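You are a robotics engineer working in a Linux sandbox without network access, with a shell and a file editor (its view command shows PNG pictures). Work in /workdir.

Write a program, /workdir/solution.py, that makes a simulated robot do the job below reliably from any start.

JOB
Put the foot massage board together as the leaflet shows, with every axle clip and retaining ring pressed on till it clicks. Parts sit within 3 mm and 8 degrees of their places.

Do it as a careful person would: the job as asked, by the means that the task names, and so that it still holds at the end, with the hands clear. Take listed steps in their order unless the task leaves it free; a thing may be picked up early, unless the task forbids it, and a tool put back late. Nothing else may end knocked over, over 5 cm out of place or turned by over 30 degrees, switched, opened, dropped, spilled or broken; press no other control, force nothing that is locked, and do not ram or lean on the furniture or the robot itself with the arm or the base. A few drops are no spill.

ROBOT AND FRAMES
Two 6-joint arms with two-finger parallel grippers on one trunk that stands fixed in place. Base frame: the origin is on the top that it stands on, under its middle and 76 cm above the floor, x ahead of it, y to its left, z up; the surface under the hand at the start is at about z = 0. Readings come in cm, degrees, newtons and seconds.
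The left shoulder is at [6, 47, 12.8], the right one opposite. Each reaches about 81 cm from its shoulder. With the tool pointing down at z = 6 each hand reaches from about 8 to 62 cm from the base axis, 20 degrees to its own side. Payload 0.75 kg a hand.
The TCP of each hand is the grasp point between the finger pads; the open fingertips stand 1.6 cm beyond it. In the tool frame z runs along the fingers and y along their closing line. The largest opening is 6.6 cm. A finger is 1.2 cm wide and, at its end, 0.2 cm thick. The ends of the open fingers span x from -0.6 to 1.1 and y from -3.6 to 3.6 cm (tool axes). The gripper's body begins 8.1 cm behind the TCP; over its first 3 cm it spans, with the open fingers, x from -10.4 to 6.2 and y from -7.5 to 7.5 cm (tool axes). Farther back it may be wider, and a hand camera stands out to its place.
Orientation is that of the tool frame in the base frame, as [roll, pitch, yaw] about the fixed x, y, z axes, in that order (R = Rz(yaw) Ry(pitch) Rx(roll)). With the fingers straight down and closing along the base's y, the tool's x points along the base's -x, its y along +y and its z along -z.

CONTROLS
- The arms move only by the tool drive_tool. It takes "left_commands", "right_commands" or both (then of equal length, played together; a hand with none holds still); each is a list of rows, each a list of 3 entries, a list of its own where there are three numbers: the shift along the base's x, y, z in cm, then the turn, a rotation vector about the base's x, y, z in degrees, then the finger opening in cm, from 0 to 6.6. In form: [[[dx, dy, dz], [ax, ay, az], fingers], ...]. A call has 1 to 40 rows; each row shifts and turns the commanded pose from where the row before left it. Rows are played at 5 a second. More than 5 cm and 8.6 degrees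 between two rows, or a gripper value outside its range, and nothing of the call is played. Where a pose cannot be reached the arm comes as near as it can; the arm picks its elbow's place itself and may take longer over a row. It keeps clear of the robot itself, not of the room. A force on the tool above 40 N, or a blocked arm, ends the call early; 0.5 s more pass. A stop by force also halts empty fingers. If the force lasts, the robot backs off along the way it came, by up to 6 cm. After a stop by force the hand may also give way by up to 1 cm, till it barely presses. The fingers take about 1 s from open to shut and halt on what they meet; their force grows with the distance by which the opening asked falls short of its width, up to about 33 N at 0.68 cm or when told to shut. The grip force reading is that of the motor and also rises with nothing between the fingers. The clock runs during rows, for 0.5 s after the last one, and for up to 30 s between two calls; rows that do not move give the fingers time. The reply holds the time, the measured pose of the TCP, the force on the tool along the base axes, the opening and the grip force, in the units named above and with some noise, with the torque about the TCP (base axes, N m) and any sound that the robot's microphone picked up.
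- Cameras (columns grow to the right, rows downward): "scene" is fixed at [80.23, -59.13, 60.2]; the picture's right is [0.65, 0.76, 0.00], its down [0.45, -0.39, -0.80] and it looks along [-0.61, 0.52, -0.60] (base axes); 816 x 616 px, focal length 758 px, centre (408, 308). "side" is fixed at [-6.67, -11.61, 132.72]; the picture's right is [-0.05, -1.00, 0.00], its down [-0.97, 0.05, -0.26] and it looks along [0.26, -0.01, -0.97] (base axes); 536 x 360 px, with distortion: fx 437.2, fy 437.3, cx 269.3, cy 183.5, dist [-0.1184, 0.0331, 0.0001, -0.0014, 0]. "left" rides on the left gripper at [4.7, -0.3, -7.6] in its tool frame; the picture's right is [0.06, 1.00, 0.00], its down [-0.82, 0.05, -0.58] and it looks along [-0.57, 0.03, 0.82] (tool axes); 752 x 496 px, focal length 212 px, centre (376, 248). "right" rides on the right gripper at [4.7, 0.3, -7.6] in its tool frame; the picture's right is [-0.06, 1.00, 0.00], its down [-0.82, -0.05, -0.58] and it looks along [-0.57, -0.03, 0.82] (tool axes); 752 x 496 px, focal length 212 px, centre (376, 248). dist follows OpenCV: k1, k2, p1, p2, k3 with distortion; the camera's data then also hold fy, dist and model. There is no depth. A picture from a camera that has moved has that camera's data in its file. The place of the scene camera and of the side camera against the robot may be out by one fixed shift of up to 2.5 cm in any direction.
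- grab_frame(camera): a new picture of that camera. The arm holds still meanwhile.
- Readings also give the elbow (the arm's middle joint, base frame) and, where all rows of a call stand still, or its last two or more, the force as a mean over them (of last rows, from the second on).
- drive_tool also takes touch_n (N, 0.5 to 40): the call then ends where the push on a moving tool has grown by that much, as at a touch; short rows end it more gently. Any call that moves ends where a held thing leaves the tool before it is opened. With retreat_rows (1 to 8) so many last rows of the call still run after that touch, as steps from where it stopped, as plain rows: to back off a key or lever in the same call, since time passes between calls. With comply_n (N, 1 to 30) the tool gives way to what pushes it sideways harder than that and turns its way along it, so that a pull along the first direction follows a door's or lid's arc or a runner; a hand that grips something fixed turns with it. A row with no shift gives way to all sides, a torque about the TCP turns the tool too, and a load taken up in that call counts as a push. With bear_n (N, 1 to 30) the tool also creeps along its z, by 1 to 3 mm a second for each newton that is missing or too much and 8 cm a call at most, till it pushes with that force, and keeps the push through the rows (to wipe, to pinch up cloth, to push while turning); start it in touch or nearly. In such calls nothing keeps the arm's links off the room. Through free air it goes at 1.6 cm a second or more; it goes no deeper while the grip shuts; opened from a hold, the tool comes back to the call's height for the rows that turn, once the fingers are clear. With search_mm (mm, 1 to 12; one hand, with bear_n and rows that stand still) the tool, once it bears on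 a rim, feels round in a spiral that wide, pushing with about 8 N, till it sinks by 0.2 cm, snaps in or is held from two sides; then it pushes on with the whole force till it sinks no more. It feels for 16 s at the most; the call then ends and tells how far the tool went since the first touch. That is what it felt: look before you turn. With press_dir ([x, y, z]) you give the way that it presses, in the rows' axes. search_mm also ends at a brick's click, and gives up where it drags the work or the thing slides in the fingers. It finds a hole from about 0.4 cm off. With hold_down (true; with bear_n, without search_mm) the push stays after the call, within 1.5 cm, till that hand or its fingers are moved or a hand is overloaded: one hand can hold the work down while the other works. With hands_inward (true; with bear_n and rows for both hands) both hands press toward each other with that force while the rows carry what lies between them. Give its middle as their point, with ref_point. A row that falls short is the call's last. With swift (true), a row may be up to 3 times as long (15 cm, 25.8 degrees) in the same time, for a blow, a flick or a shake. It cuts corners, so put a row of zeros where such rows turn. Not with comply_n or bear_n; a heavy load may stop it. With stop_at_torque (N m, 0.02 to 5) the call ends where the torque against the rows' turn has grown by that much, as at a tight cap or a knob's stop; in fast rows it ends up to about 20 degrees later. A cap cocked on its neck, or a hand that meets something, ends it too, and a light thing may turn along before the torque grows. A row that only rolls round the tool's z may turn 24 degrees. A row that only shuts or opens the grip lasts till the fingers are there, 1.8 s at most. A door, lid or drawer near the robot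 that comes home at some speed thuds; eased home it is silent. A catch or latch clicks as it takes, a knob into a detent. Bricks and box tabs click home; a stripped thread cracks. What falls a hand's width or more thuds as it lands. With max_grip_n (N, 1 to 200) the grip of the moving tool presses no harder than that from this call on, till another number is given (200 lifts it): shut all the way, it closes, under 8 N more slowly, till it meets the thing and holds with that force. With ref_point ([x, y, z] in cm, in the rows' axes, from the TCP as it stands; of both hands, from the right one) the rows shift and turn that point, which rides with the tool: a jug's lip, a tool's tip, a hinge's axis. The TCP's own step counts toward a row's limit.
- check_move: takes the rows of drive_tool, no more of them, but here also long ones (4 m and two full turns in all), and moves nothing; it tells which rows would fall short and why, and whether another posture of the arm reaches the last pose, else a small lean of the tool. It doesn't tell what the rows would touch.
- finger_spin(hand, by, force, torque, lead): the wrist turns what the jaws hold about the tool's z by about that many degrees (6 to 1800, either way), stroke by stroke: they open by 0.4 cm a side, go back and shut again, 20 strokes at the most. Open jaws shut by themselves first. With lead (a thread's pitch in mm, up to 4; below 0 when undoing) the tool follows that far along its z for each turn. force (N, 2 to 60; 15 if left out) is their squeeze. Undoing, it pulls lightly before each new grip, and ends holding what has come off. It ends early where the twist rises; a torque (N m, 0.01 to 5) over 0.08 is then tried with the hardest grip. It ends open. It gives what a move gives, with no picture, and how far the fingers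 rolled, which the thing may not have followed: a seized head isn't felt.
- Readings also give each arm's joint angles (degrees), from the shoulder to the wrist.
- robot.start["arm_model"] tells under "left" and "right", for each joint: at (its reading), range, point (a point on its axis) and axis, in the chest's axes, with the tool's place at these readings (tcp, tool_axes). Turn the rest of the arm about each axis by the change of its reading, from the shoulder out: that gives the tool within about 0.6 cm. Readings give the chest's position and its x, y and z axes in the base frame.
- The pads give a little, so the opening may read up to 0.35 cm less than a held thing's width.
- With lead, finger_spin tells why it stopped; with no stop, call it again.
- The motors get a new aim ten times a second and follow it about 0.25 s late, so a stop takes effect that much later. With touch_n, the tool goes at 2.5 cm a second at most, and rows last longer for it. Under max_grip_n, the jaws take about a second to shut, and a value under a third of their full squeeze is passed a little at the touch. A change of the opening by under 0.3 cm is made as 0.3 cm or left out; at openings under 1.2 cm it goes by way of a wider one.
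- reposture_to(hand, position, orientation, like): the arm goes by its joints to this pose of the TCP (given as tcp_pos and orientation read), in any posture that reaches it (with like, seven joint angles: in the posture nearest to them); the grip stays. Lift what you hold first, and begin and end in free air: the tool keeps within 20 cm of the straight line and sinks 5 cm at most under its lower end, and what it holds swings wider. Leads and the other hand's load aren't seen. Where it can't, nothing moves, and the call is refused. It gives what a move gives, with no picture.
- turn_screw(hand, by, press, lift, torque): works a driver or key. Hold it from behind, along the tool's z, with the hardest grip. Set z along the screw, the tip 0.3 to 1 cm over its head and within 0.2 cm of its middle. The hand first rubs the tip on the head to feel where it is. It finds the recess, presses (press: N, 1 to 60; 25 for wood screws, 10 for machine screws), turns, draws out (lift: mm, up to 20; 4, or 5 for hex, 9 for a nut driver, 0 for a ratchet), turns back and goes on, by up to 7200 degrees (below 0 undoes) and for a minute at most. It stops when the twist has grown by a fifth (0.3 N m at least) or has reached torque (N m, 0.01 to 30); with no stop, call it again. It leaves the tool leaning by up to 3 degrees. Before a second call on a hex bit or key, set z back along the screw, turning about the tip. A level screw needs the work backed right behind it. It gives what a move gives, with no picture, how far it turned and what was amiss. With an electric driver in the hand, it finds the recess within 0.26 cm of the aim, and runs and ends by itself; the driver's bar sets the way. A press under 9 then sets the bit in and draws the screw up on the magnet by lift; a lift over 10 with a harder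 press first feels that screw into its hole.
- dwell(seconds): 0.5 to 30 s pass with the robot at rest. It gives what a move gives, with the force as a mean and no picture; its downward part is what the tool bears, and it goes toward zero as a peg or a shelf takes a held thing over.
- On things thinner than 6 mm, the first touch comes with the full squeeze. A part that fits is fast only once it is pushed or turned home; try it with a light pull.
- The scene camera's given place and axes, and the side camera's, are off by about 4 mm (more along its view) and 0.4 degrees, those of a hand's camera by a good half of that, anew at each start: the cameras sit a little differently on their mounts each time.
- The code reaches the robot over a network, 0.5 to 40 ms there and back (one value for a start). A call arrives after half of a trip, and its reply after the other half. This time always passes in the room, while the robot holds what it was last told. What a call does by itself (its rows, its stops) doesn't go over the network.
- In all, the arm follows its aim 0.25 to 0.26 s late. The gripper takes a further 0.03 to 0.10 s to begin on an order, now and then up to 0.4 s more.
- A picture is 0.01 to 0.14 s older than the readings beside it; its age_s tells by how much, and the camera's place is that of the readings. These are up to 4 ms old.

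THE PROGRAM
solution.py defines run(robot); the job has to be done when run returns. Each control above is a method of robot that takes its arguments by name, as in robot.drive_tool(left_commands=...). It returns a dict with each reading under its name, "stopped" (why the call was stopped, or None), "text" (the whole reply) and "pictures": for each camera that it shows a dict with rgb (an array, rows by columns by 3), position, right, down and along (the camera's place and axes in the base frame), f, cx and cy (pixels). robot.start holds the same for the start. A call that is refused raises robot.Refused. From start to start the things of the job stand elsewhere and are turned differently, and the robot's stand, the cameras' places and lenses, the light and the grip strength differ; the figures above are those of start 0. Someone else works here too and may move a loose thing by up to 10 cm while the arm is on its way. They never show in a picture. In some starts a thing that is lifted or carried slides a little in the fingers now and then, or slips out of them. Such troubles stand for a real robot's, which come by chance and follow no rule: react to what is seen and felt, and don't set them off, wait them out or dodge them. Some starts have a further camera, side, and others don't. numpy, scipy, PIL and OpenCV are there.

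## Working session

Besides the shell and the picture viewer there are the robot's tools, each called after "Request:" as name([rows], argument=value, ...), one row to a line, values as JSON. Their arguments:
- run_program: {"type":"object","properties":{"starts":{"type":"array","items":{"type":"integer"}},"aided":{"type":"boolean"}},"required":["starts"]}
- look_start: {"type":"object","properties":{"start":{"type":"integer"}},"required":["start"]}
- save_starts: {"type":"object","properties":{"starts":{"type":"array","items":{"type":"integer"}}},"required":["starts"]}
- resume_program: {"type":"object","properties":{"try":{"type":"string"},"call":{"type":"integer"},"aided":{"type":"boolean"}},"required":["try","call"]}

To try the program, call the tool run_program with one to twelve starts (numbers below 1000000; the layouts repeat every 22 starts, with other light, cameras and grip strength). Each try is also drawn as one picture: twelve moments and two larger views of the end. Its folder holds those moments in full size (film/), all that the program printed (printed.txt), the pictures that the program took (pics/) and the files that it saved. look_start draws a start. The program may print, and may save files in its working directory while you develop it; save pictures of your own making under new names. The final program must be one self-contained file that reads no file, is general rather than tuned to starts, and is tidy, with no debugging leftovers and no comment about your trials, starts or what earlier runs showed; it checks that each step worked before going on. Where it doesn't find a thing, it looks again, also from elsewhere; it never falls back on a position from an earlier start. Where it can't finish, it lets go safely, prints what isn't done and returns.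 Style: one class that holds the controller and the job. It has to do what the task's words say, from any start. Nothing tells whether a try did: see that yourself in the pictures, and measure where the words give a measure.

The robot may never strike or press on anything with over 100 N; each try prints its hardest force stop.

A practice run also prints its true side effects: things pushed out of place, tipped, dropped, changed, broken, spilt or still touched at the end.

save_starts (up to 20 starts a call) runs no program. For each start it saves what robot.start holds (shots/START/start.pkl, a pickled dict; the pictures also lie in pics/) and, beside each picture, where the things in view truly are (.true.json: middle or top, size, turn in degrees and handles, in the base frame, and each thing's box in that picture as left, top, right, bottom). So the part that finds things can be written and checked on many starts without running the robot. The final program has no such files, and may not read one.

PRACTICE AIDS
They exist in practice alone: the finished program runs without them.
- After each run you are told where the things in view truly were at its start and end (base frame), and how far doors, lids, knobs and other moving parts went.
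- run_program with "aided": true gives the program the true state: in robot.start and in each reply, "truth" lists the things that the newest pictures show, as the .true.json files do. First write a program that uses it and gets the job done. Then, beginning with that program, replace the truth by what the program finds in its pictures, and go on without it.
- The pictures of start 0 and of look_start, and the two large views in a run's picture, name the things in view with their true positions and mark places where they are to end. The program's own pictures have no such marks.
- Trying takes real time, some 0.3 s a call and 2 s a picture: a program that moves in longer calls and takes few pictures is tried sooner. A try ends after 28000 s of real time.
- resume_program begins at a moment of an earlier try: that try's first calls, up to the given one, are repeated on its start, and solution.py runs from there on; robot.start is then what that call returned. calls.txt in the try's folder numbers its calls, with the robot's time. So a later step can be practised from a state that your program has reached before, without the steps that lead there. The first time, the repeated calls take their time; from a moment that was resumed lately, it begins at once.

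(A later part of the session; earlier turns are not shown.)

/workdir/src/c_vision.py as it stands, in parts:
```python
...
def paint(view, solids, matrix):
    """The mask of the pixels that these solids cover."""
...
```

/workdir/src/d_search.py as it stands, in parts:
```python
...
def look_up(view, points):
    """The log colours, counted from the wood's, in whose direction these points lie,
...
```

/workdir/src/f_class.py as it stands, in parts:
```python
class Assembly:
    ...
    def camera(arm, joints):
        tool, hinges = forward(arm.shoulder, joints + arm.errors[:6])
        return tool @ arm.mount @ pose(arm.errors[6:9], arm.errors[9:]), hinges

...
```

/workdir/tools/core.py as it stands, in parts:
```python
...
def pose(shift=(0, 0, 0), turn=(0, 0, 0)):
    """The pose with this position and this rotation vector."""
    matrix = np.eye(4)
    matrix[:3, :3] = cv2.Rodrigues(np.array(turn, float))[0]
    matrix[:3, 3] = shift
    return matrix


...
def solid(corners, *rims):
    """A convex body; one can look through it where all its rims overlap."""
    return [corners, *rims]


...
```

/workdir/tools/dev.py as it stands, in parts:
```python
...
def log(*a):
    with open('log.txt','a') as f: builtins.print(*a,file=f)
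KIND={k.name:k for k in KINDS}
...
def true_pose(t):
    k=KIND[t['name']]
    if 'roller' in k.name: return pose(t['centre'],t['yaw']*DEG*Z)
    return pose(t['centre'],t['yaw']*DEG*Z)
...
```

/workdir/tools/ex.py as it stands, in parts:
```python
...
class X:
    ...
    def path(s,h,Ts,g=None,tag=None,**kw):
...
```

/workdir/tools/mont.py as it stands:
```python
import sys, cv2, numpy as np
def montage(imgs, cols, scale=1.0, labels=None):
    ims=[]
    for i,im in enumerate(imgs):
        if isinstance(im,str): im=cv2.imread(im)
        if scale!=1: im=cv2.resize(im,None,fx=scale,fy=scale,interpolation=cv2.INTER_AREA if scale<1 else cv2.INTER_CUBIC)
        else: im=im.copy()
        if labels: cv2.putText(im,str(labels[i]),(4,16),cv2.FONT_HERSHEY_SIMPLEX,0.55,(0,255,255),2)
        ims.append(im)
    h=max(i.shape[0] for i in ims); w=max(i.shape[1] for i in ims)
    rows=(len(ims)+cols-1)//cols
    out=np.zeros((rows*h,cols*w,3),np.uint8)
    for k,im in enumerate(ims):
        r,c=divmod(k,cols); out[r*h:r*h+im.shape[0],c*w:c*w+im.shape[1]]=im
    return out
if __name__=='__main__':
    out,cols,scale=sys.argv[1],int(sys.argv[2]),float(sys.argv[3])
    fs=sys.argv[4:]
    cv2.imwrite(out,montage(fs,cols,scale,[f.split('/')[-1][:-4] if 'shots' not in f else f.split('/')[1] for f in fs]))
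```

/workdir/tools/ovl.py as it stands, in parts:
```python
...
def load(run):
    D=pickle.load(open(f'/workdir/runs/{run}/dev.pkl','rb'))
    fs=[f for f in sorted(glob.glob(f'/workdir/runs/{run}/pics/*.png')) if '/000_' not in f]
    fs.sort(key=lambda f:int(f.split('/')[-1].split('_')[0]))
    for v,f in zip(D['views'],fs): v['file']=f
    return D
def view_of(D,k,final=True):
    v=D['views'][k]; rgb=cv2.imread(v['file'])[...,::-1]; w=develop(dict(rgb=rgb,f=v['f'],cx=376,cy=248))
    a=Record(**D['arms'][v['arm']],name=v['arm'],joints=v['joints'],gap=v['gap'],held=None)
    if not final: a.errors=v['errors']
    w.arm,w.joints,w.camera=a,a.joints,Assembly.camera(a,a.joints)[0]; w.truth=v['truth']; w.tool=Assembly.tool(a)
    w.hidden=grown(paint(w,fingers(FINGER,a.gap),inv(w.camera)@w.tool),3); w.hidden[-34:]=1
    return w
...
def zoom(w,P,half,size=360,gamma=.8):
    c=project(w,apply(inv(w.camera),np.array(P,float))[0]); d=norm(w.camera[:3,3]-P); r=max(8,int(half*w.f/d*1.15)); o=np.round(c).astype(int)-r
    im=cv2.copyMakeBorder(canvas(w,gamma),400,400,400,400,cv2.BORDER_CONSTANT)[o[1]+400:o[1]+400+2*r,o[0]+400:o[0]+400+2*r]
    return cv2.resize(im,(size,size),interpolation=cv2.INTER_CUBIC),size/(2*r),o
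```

View /tmp/a.png

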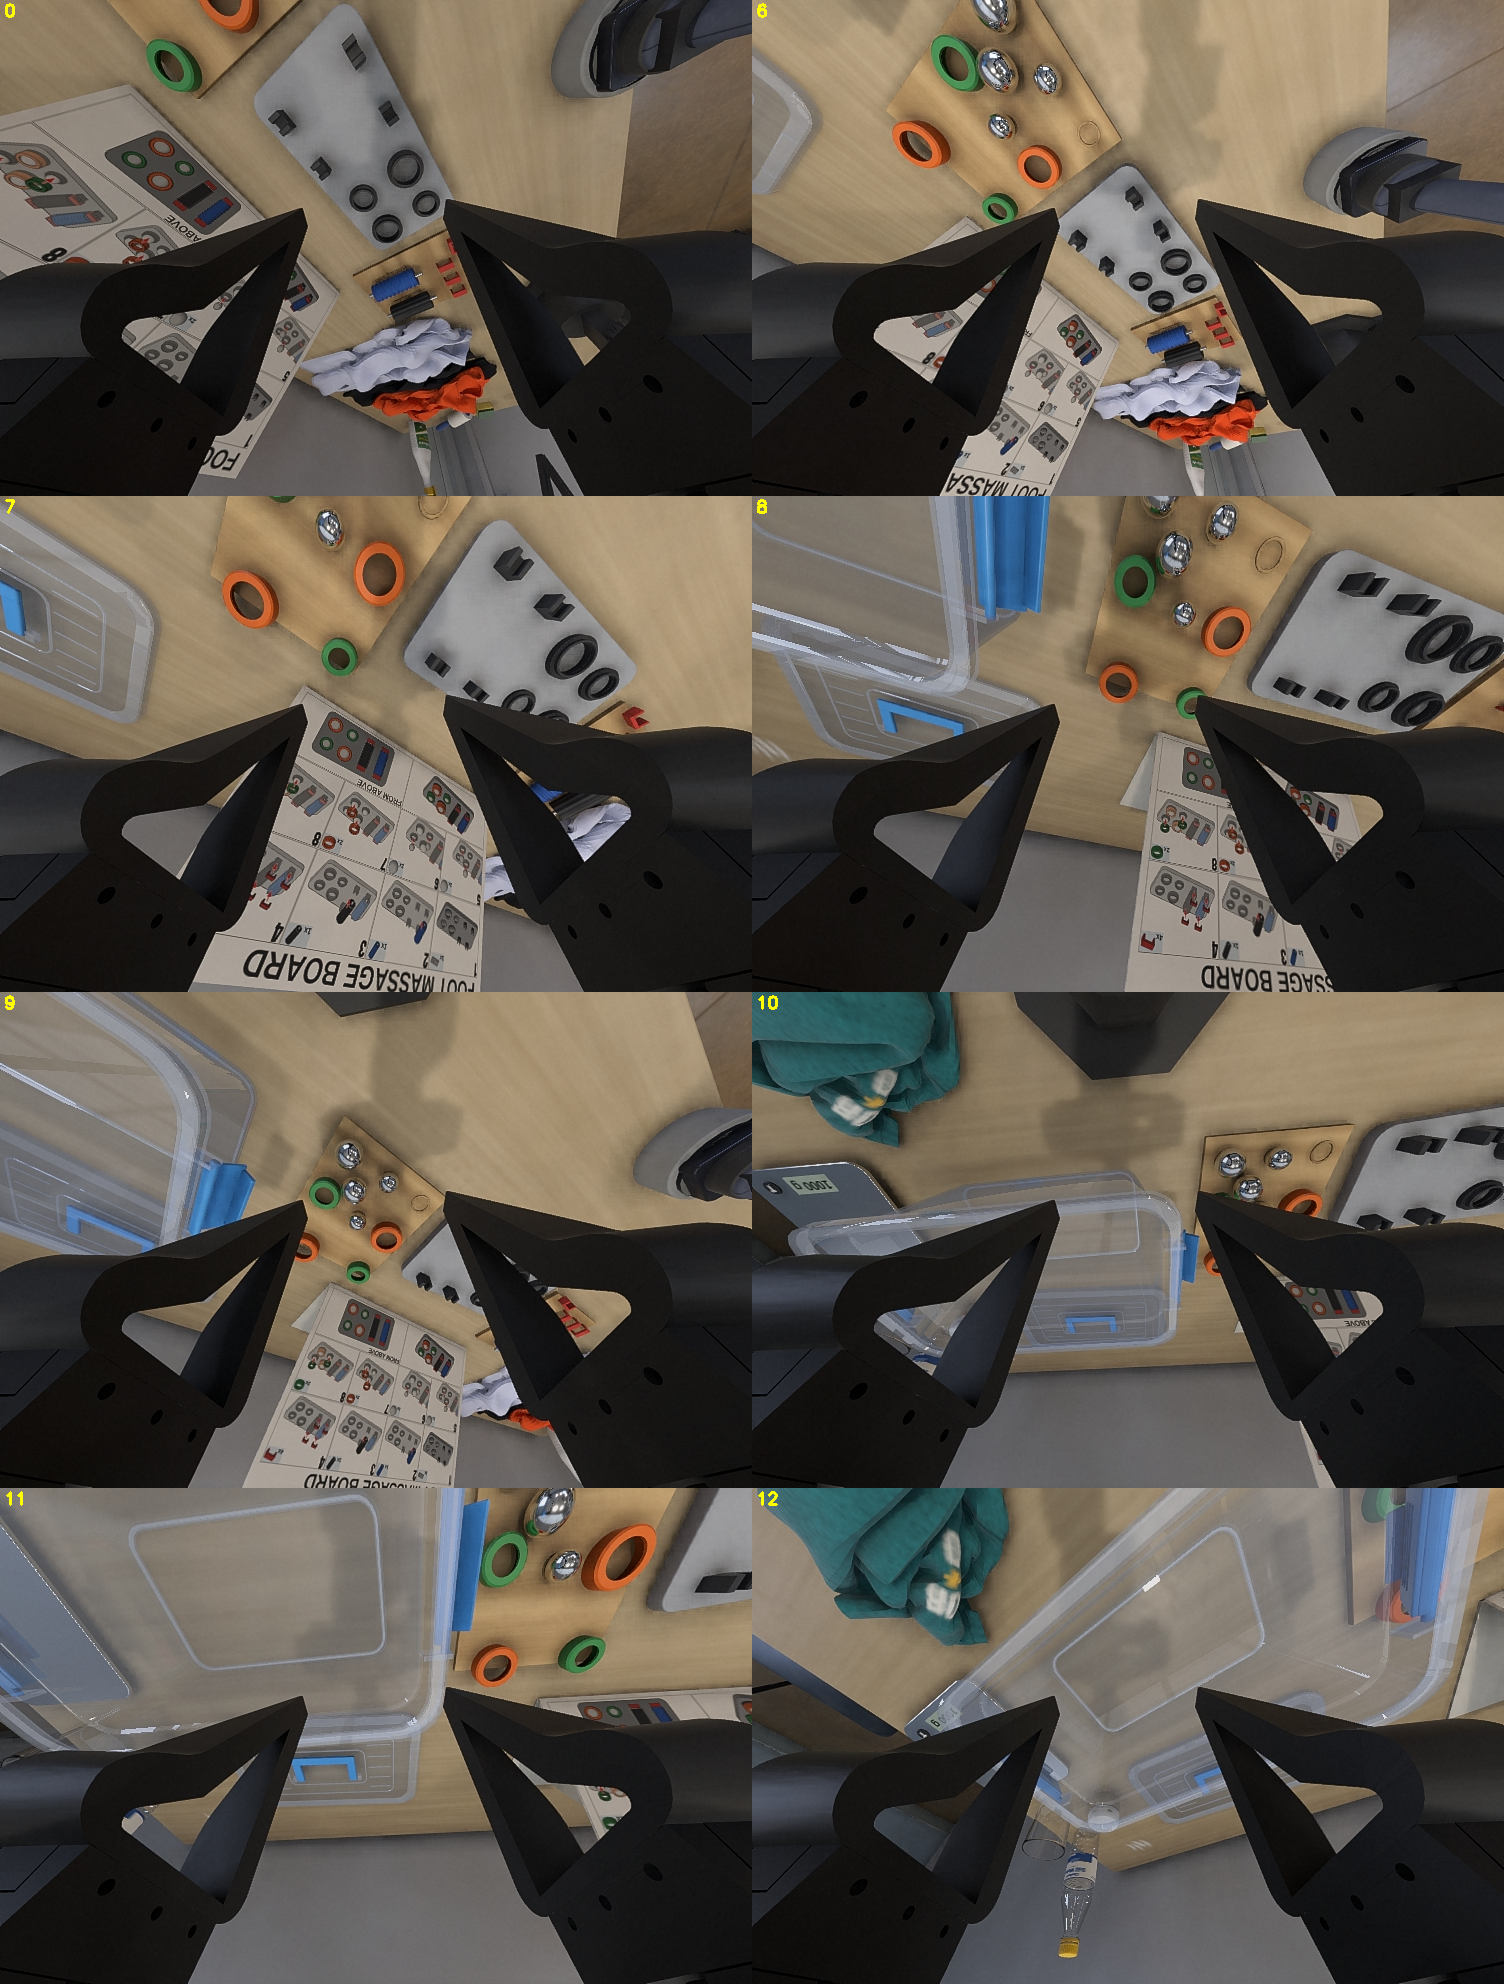

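```bash
cd /workdir
python - <<'E'
import sys; sys.path.insert(0,'tools')
from ovl import *
ims=[];lab=[]
for run in ('011_start10','011_start0','011_start13','011_start21'):
    D=load(run); n=0
    for k in (6,7,8,9,11):
        w=view_of(D,k)
        b=[t for t in w.truth if t['name']=='massage board']
        for t in w.truth:
            if 'ball' in t['name']:
                P=np.array(t['centre']); _,sh=look_up(w,P[None,None])
                if sh.all() and n<8:
                    im,kk,o=zoom(w,P,3.2,190); ims.append(im); lab.append(f'{k} {t["name"][:5]}'); n+=1
cv2.imwrite('/tmp/a.png',montage(ims,8,1.0,lab))
E
```

```text
(no output)
```

View /tmp/a.png

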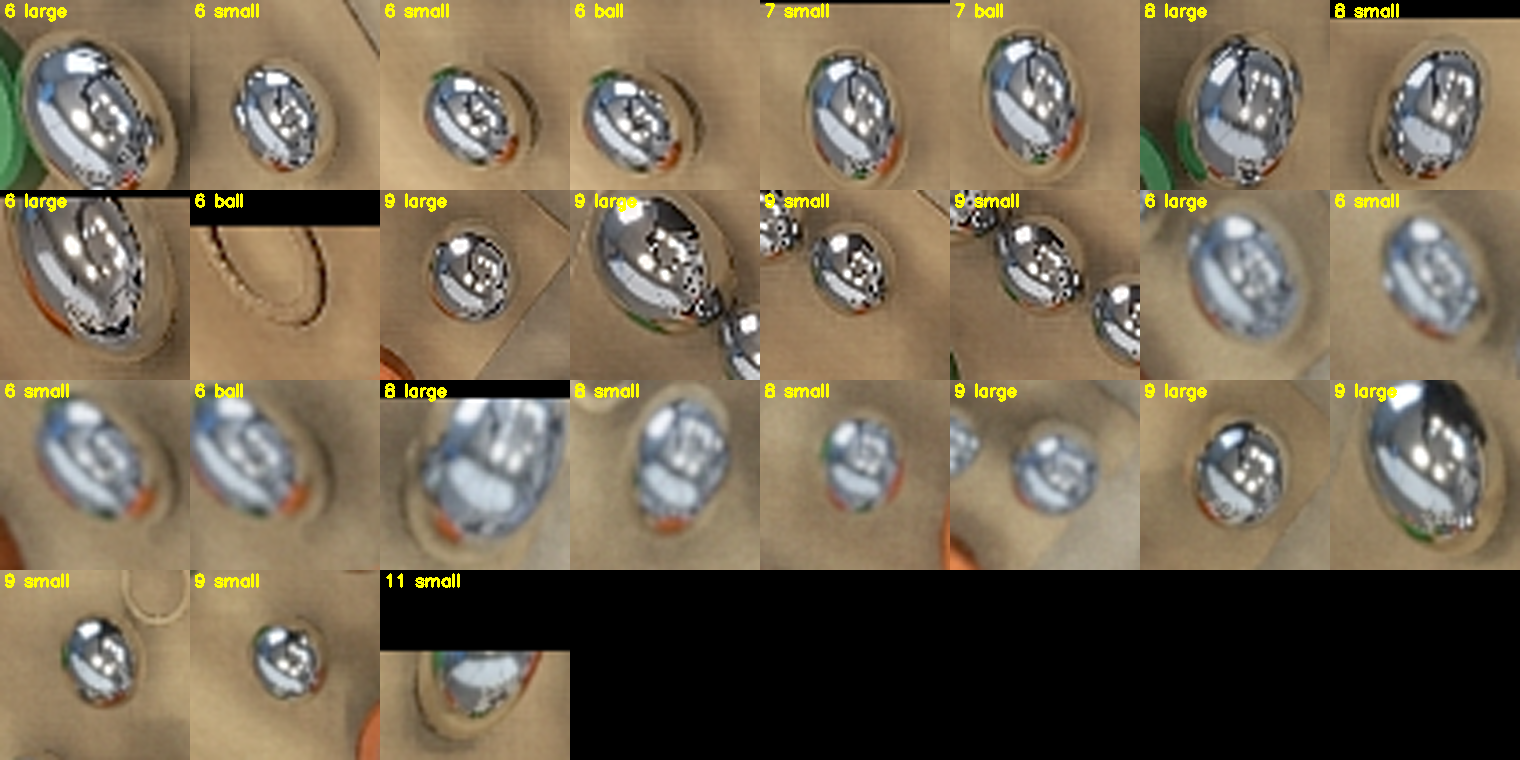

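```bash
cd /workdir && cat > /tmp/col.py <<'E'
import sys; sys.path.insert(0,'tools')
from ovl import *
runs=['011_start%d'%s for s in (0,7,10,12,13,19,21)]+['008_start3','010_start8']
def cap(v,r):
    a=np.arange(32)*2*np.pi/32; h=np.c_[np.cos(a),np.sin(a),0*a]; n=h+v/norm(v); return [solid(r*n/norm(n,axis=1)[:,None])]
for run in runs:
    D=load(run); S={}; woods=[]
    for k,v in enumerate(D['views']):
        if v['tag'] not in('board','raster',None) : continue
        if run.startswith('011') and v['arm']=='left' and 0: continue
        w=view_of(D,k); woods.append((v['arm'],w.wood))
        L=np.log(w.rgb+6)-w.wood
        for t in w.truth or []:
            if t['name'] not in KIND: continue
            if run.startswith('011') and k>12 and t['centre'][1]<-15: continue
            kd=KIND[t['name']]; T=true_pose(t)
            if t['tilt']>5 if 'tilt' in t and t['tilt'] is not None else False: continue
            if norm(w.camera[:3,3]-T[:3,3])>42: continue
            so=cap(w.camera[:3,3]-T[:3,3],kd.radius) if kd.colour=='steel' else kd.solids
            if kd.colour=='steel': T=pose(T[:3,3])
            m=paint(w,so,inv(w.camera)@T); m=cv2.erode(m,np.ones((3,3),np.uint8))&(1-w.hidden)
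            if m.sum()>15: S.setdefault(kd.colour,[]).append(L[m>0])
    print(run,[ (a,np.round(np.median([x for n,x in woods if n==a],0),2),np.round(np.std([x-x[1] for n,x in woods if n==a],0),3)) for a in('left','right')])
    for c,x in S.items():
        x=np.vstack(x); f=np.c_[x[:,0]-x[:,1],x[:,2]-x[:,1],x.mean(1)]
        print('   %-7s'%c,*[np.percentile(f[:,i],[15,50,85]) for i in range(3)])
E
python /tmp/col.py
```

```text
011_start0 [('left', array([5.03, 4.92, 4.68], dtype=float32), array([0.01, 0.  , 0.01], dtype=float32)), ('right', array([5.01, 4.83, 4.56], dtype=float32), array([0.01, 0.  , 0.02], dtype=float32))]
   steel   [-0.18 -0.12 -0.02] [0.05 0.22 0.28] [-0.59 -0.19  0.42]
   orange  [0.09 0.54 0.67] [-0.71 -0.38 -0.07] [-1.14 -0.37 -0.1 ]
   green   [-0.76 -0.57  0.01] [-0.42 -0.25 -0.07] [-1.17 -0.44 -0.17]
   red     [0.15 0.72 0.84] [-0.06  0.13  0.18] [-0.74 -0.3  -0.12]
011_start7 [('left', array([5.09, 4.96, 4.74], dtype=float32), array([0.01, 0.  , 0.02], dtype=float32)), ('right', array([5.21, 5.09, 4.85], dtype=float32), array([0.01, 0.  , 0.01], dtype=float32))]
   red     [0.11 0.79 0.91] [-0.1   0.09  0.17] [-0.94 -0.39 -0.23]
   steel   [-0.19 -0.14 -0.08] [0.16 0.26 0.32] [-0.51 -0.16  0.35]
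   orange  [0.11 0.51 0.61] [-0.53 -0.34 -0.09] [-0.96 -0.35 -0.17]
   green   [-0.78 -0.6   0.03] [-0.4  -0.26 -0.11] [-1.18 -0.48 -0.23]
011_start10 [('left', array([5.19, 5.09, 4.85], dtype=float32), array([0.01, 0.  , 0.02], dtype=float32)), ('right', array([5.09, 4.96, 4.73], dtype=float32), array([0.01, 0.  , 0.01], dtype=float32))]
   orange  [0.1  0.53 0.69] [-0.66 -0.37  0.01] [-1.22 -0.36 -0.09]
   green   [-0.78 -0.58 -0.02] [-0.44 -0.25 -0.02] [-1.28 -0.45 -0.2 ]
   steel   [-0.19 -0.14 -0.03] [0.07 0.26 0.33] [-0.59 -0.17  0.37]
   red     [0.38 0.77 0.89] [-0.04  0.13  0.17] [-0.81 -0.37 -0.29]
011_start12 [('left', array([5.21, 5.11, 4.9 ], dtype=float32), array([0.02, 0.  , 0.02], dtype=float32)), ('right', array([5.11, 4.99, 4.74], dtype=float32), array([0.  , 0.  , 0.01], dtype=float32))]
   steel   [-0.19 -0.14 -0.02] [0.05 0.27 0.34] [-0.5  -0.16  0.37]
   orange  [0.1  0.51 0.61] [-0.55 -0.34 -0.08] [-0.86 -0.32 -0.13]
   green   [-0.79 -0.6   0.01] [-0.33 -0.22 -0.02] [-1.04 -0.37 -0.19]
   red     [-0.02  0.04  0.1 ] [-0.1  -0.06  0.07] [-0.21 -0.02  0.12]
011_start13 [('left', array([5.27, 5.18, 5.  ], dtype=float32), array([0.01, 0.  , 0.01], dtype=float32)), ('right', array([5.04, 4.96, 4.77], dtype=float32), array([0.01, 0.  , 0.02], dtype=float32))]
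   red     [0.08 0.65 0.9 ] [-0.11 -0.01  0.14] [-0.64 -0.37 -0.14]
   green   [-0.8  -0.65 -0.24] [-0.4  -0.27 -0.16] [-1.17 -0.41 -0.2 ]
   steel   [-0.17 -0.14 -0.09] [0.19 0.23 0.28] [-0.35 -0.05  0.29]
   orange  [0.42 0.54 0.62] [-0.58 -0.45 -0.27] [-0.87 -0.26 -0.13]
011_start19 [('left', array([5.12, 5.05, 4.84], dtype=float32), array([0.01, 0.  , 0.01], dtype=float32)), ('right', array([5.11, 4.96, 4.69], dtype=float32), array([0.01, 0.  , 0.02], dtype=float32))]
   steel   [-0.16 -0.13 -0.1 ] [0.2  0.24 0.28] [-0.42  0.02  0.43]
   red     [0.1  0.75 0.86] [-0.07  0.14  0.18] [-0.6  -0.3  -0.16]
   orange  [0.41 0.54 0.65] [-0.6  -0.35 -0.19] [-1.01 -0.28  0.02]
   green   [-0.74 -0.66 -0.31] [-0.33 -0.24 -0.18] [-0.86 -0.41 -0.17]
011_start21 [('left', array([5.11, 5.  , 4.75], dtype=float32), array([0.02, 0.  , 0.02], dtype=float32)), ('right', array([5.04, 4.93, 4.66], dtype=float32), array([0.02, 0.  , 0.02], dtype=float32))]
   red     [0.09 0.71 0.82] [-0.04  0.15  0.2 ] [-0.65 -0.26 -0.15]
   steel   [-0.22 -0.16 -0.11] [0.19 0.26 0.32] [-0.5  -0.14  0.42]
   orange  [0.49 0.54 0.64] [-0.62 -0.36 -0.27] [-1.04 -0.32 -0.09]
   green   [-0.76 -0.63 -0.44] [-0.41 -0.27 -0.17] [-1.09 -0.39 -0.16]Traceback (most recent call last):
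  File "/tmp/col.py", line 9, in <module>
    if v['tag'] not in('board','raster',None) : continue
       ~^^^^^^^
KeyError: 'tag'
```

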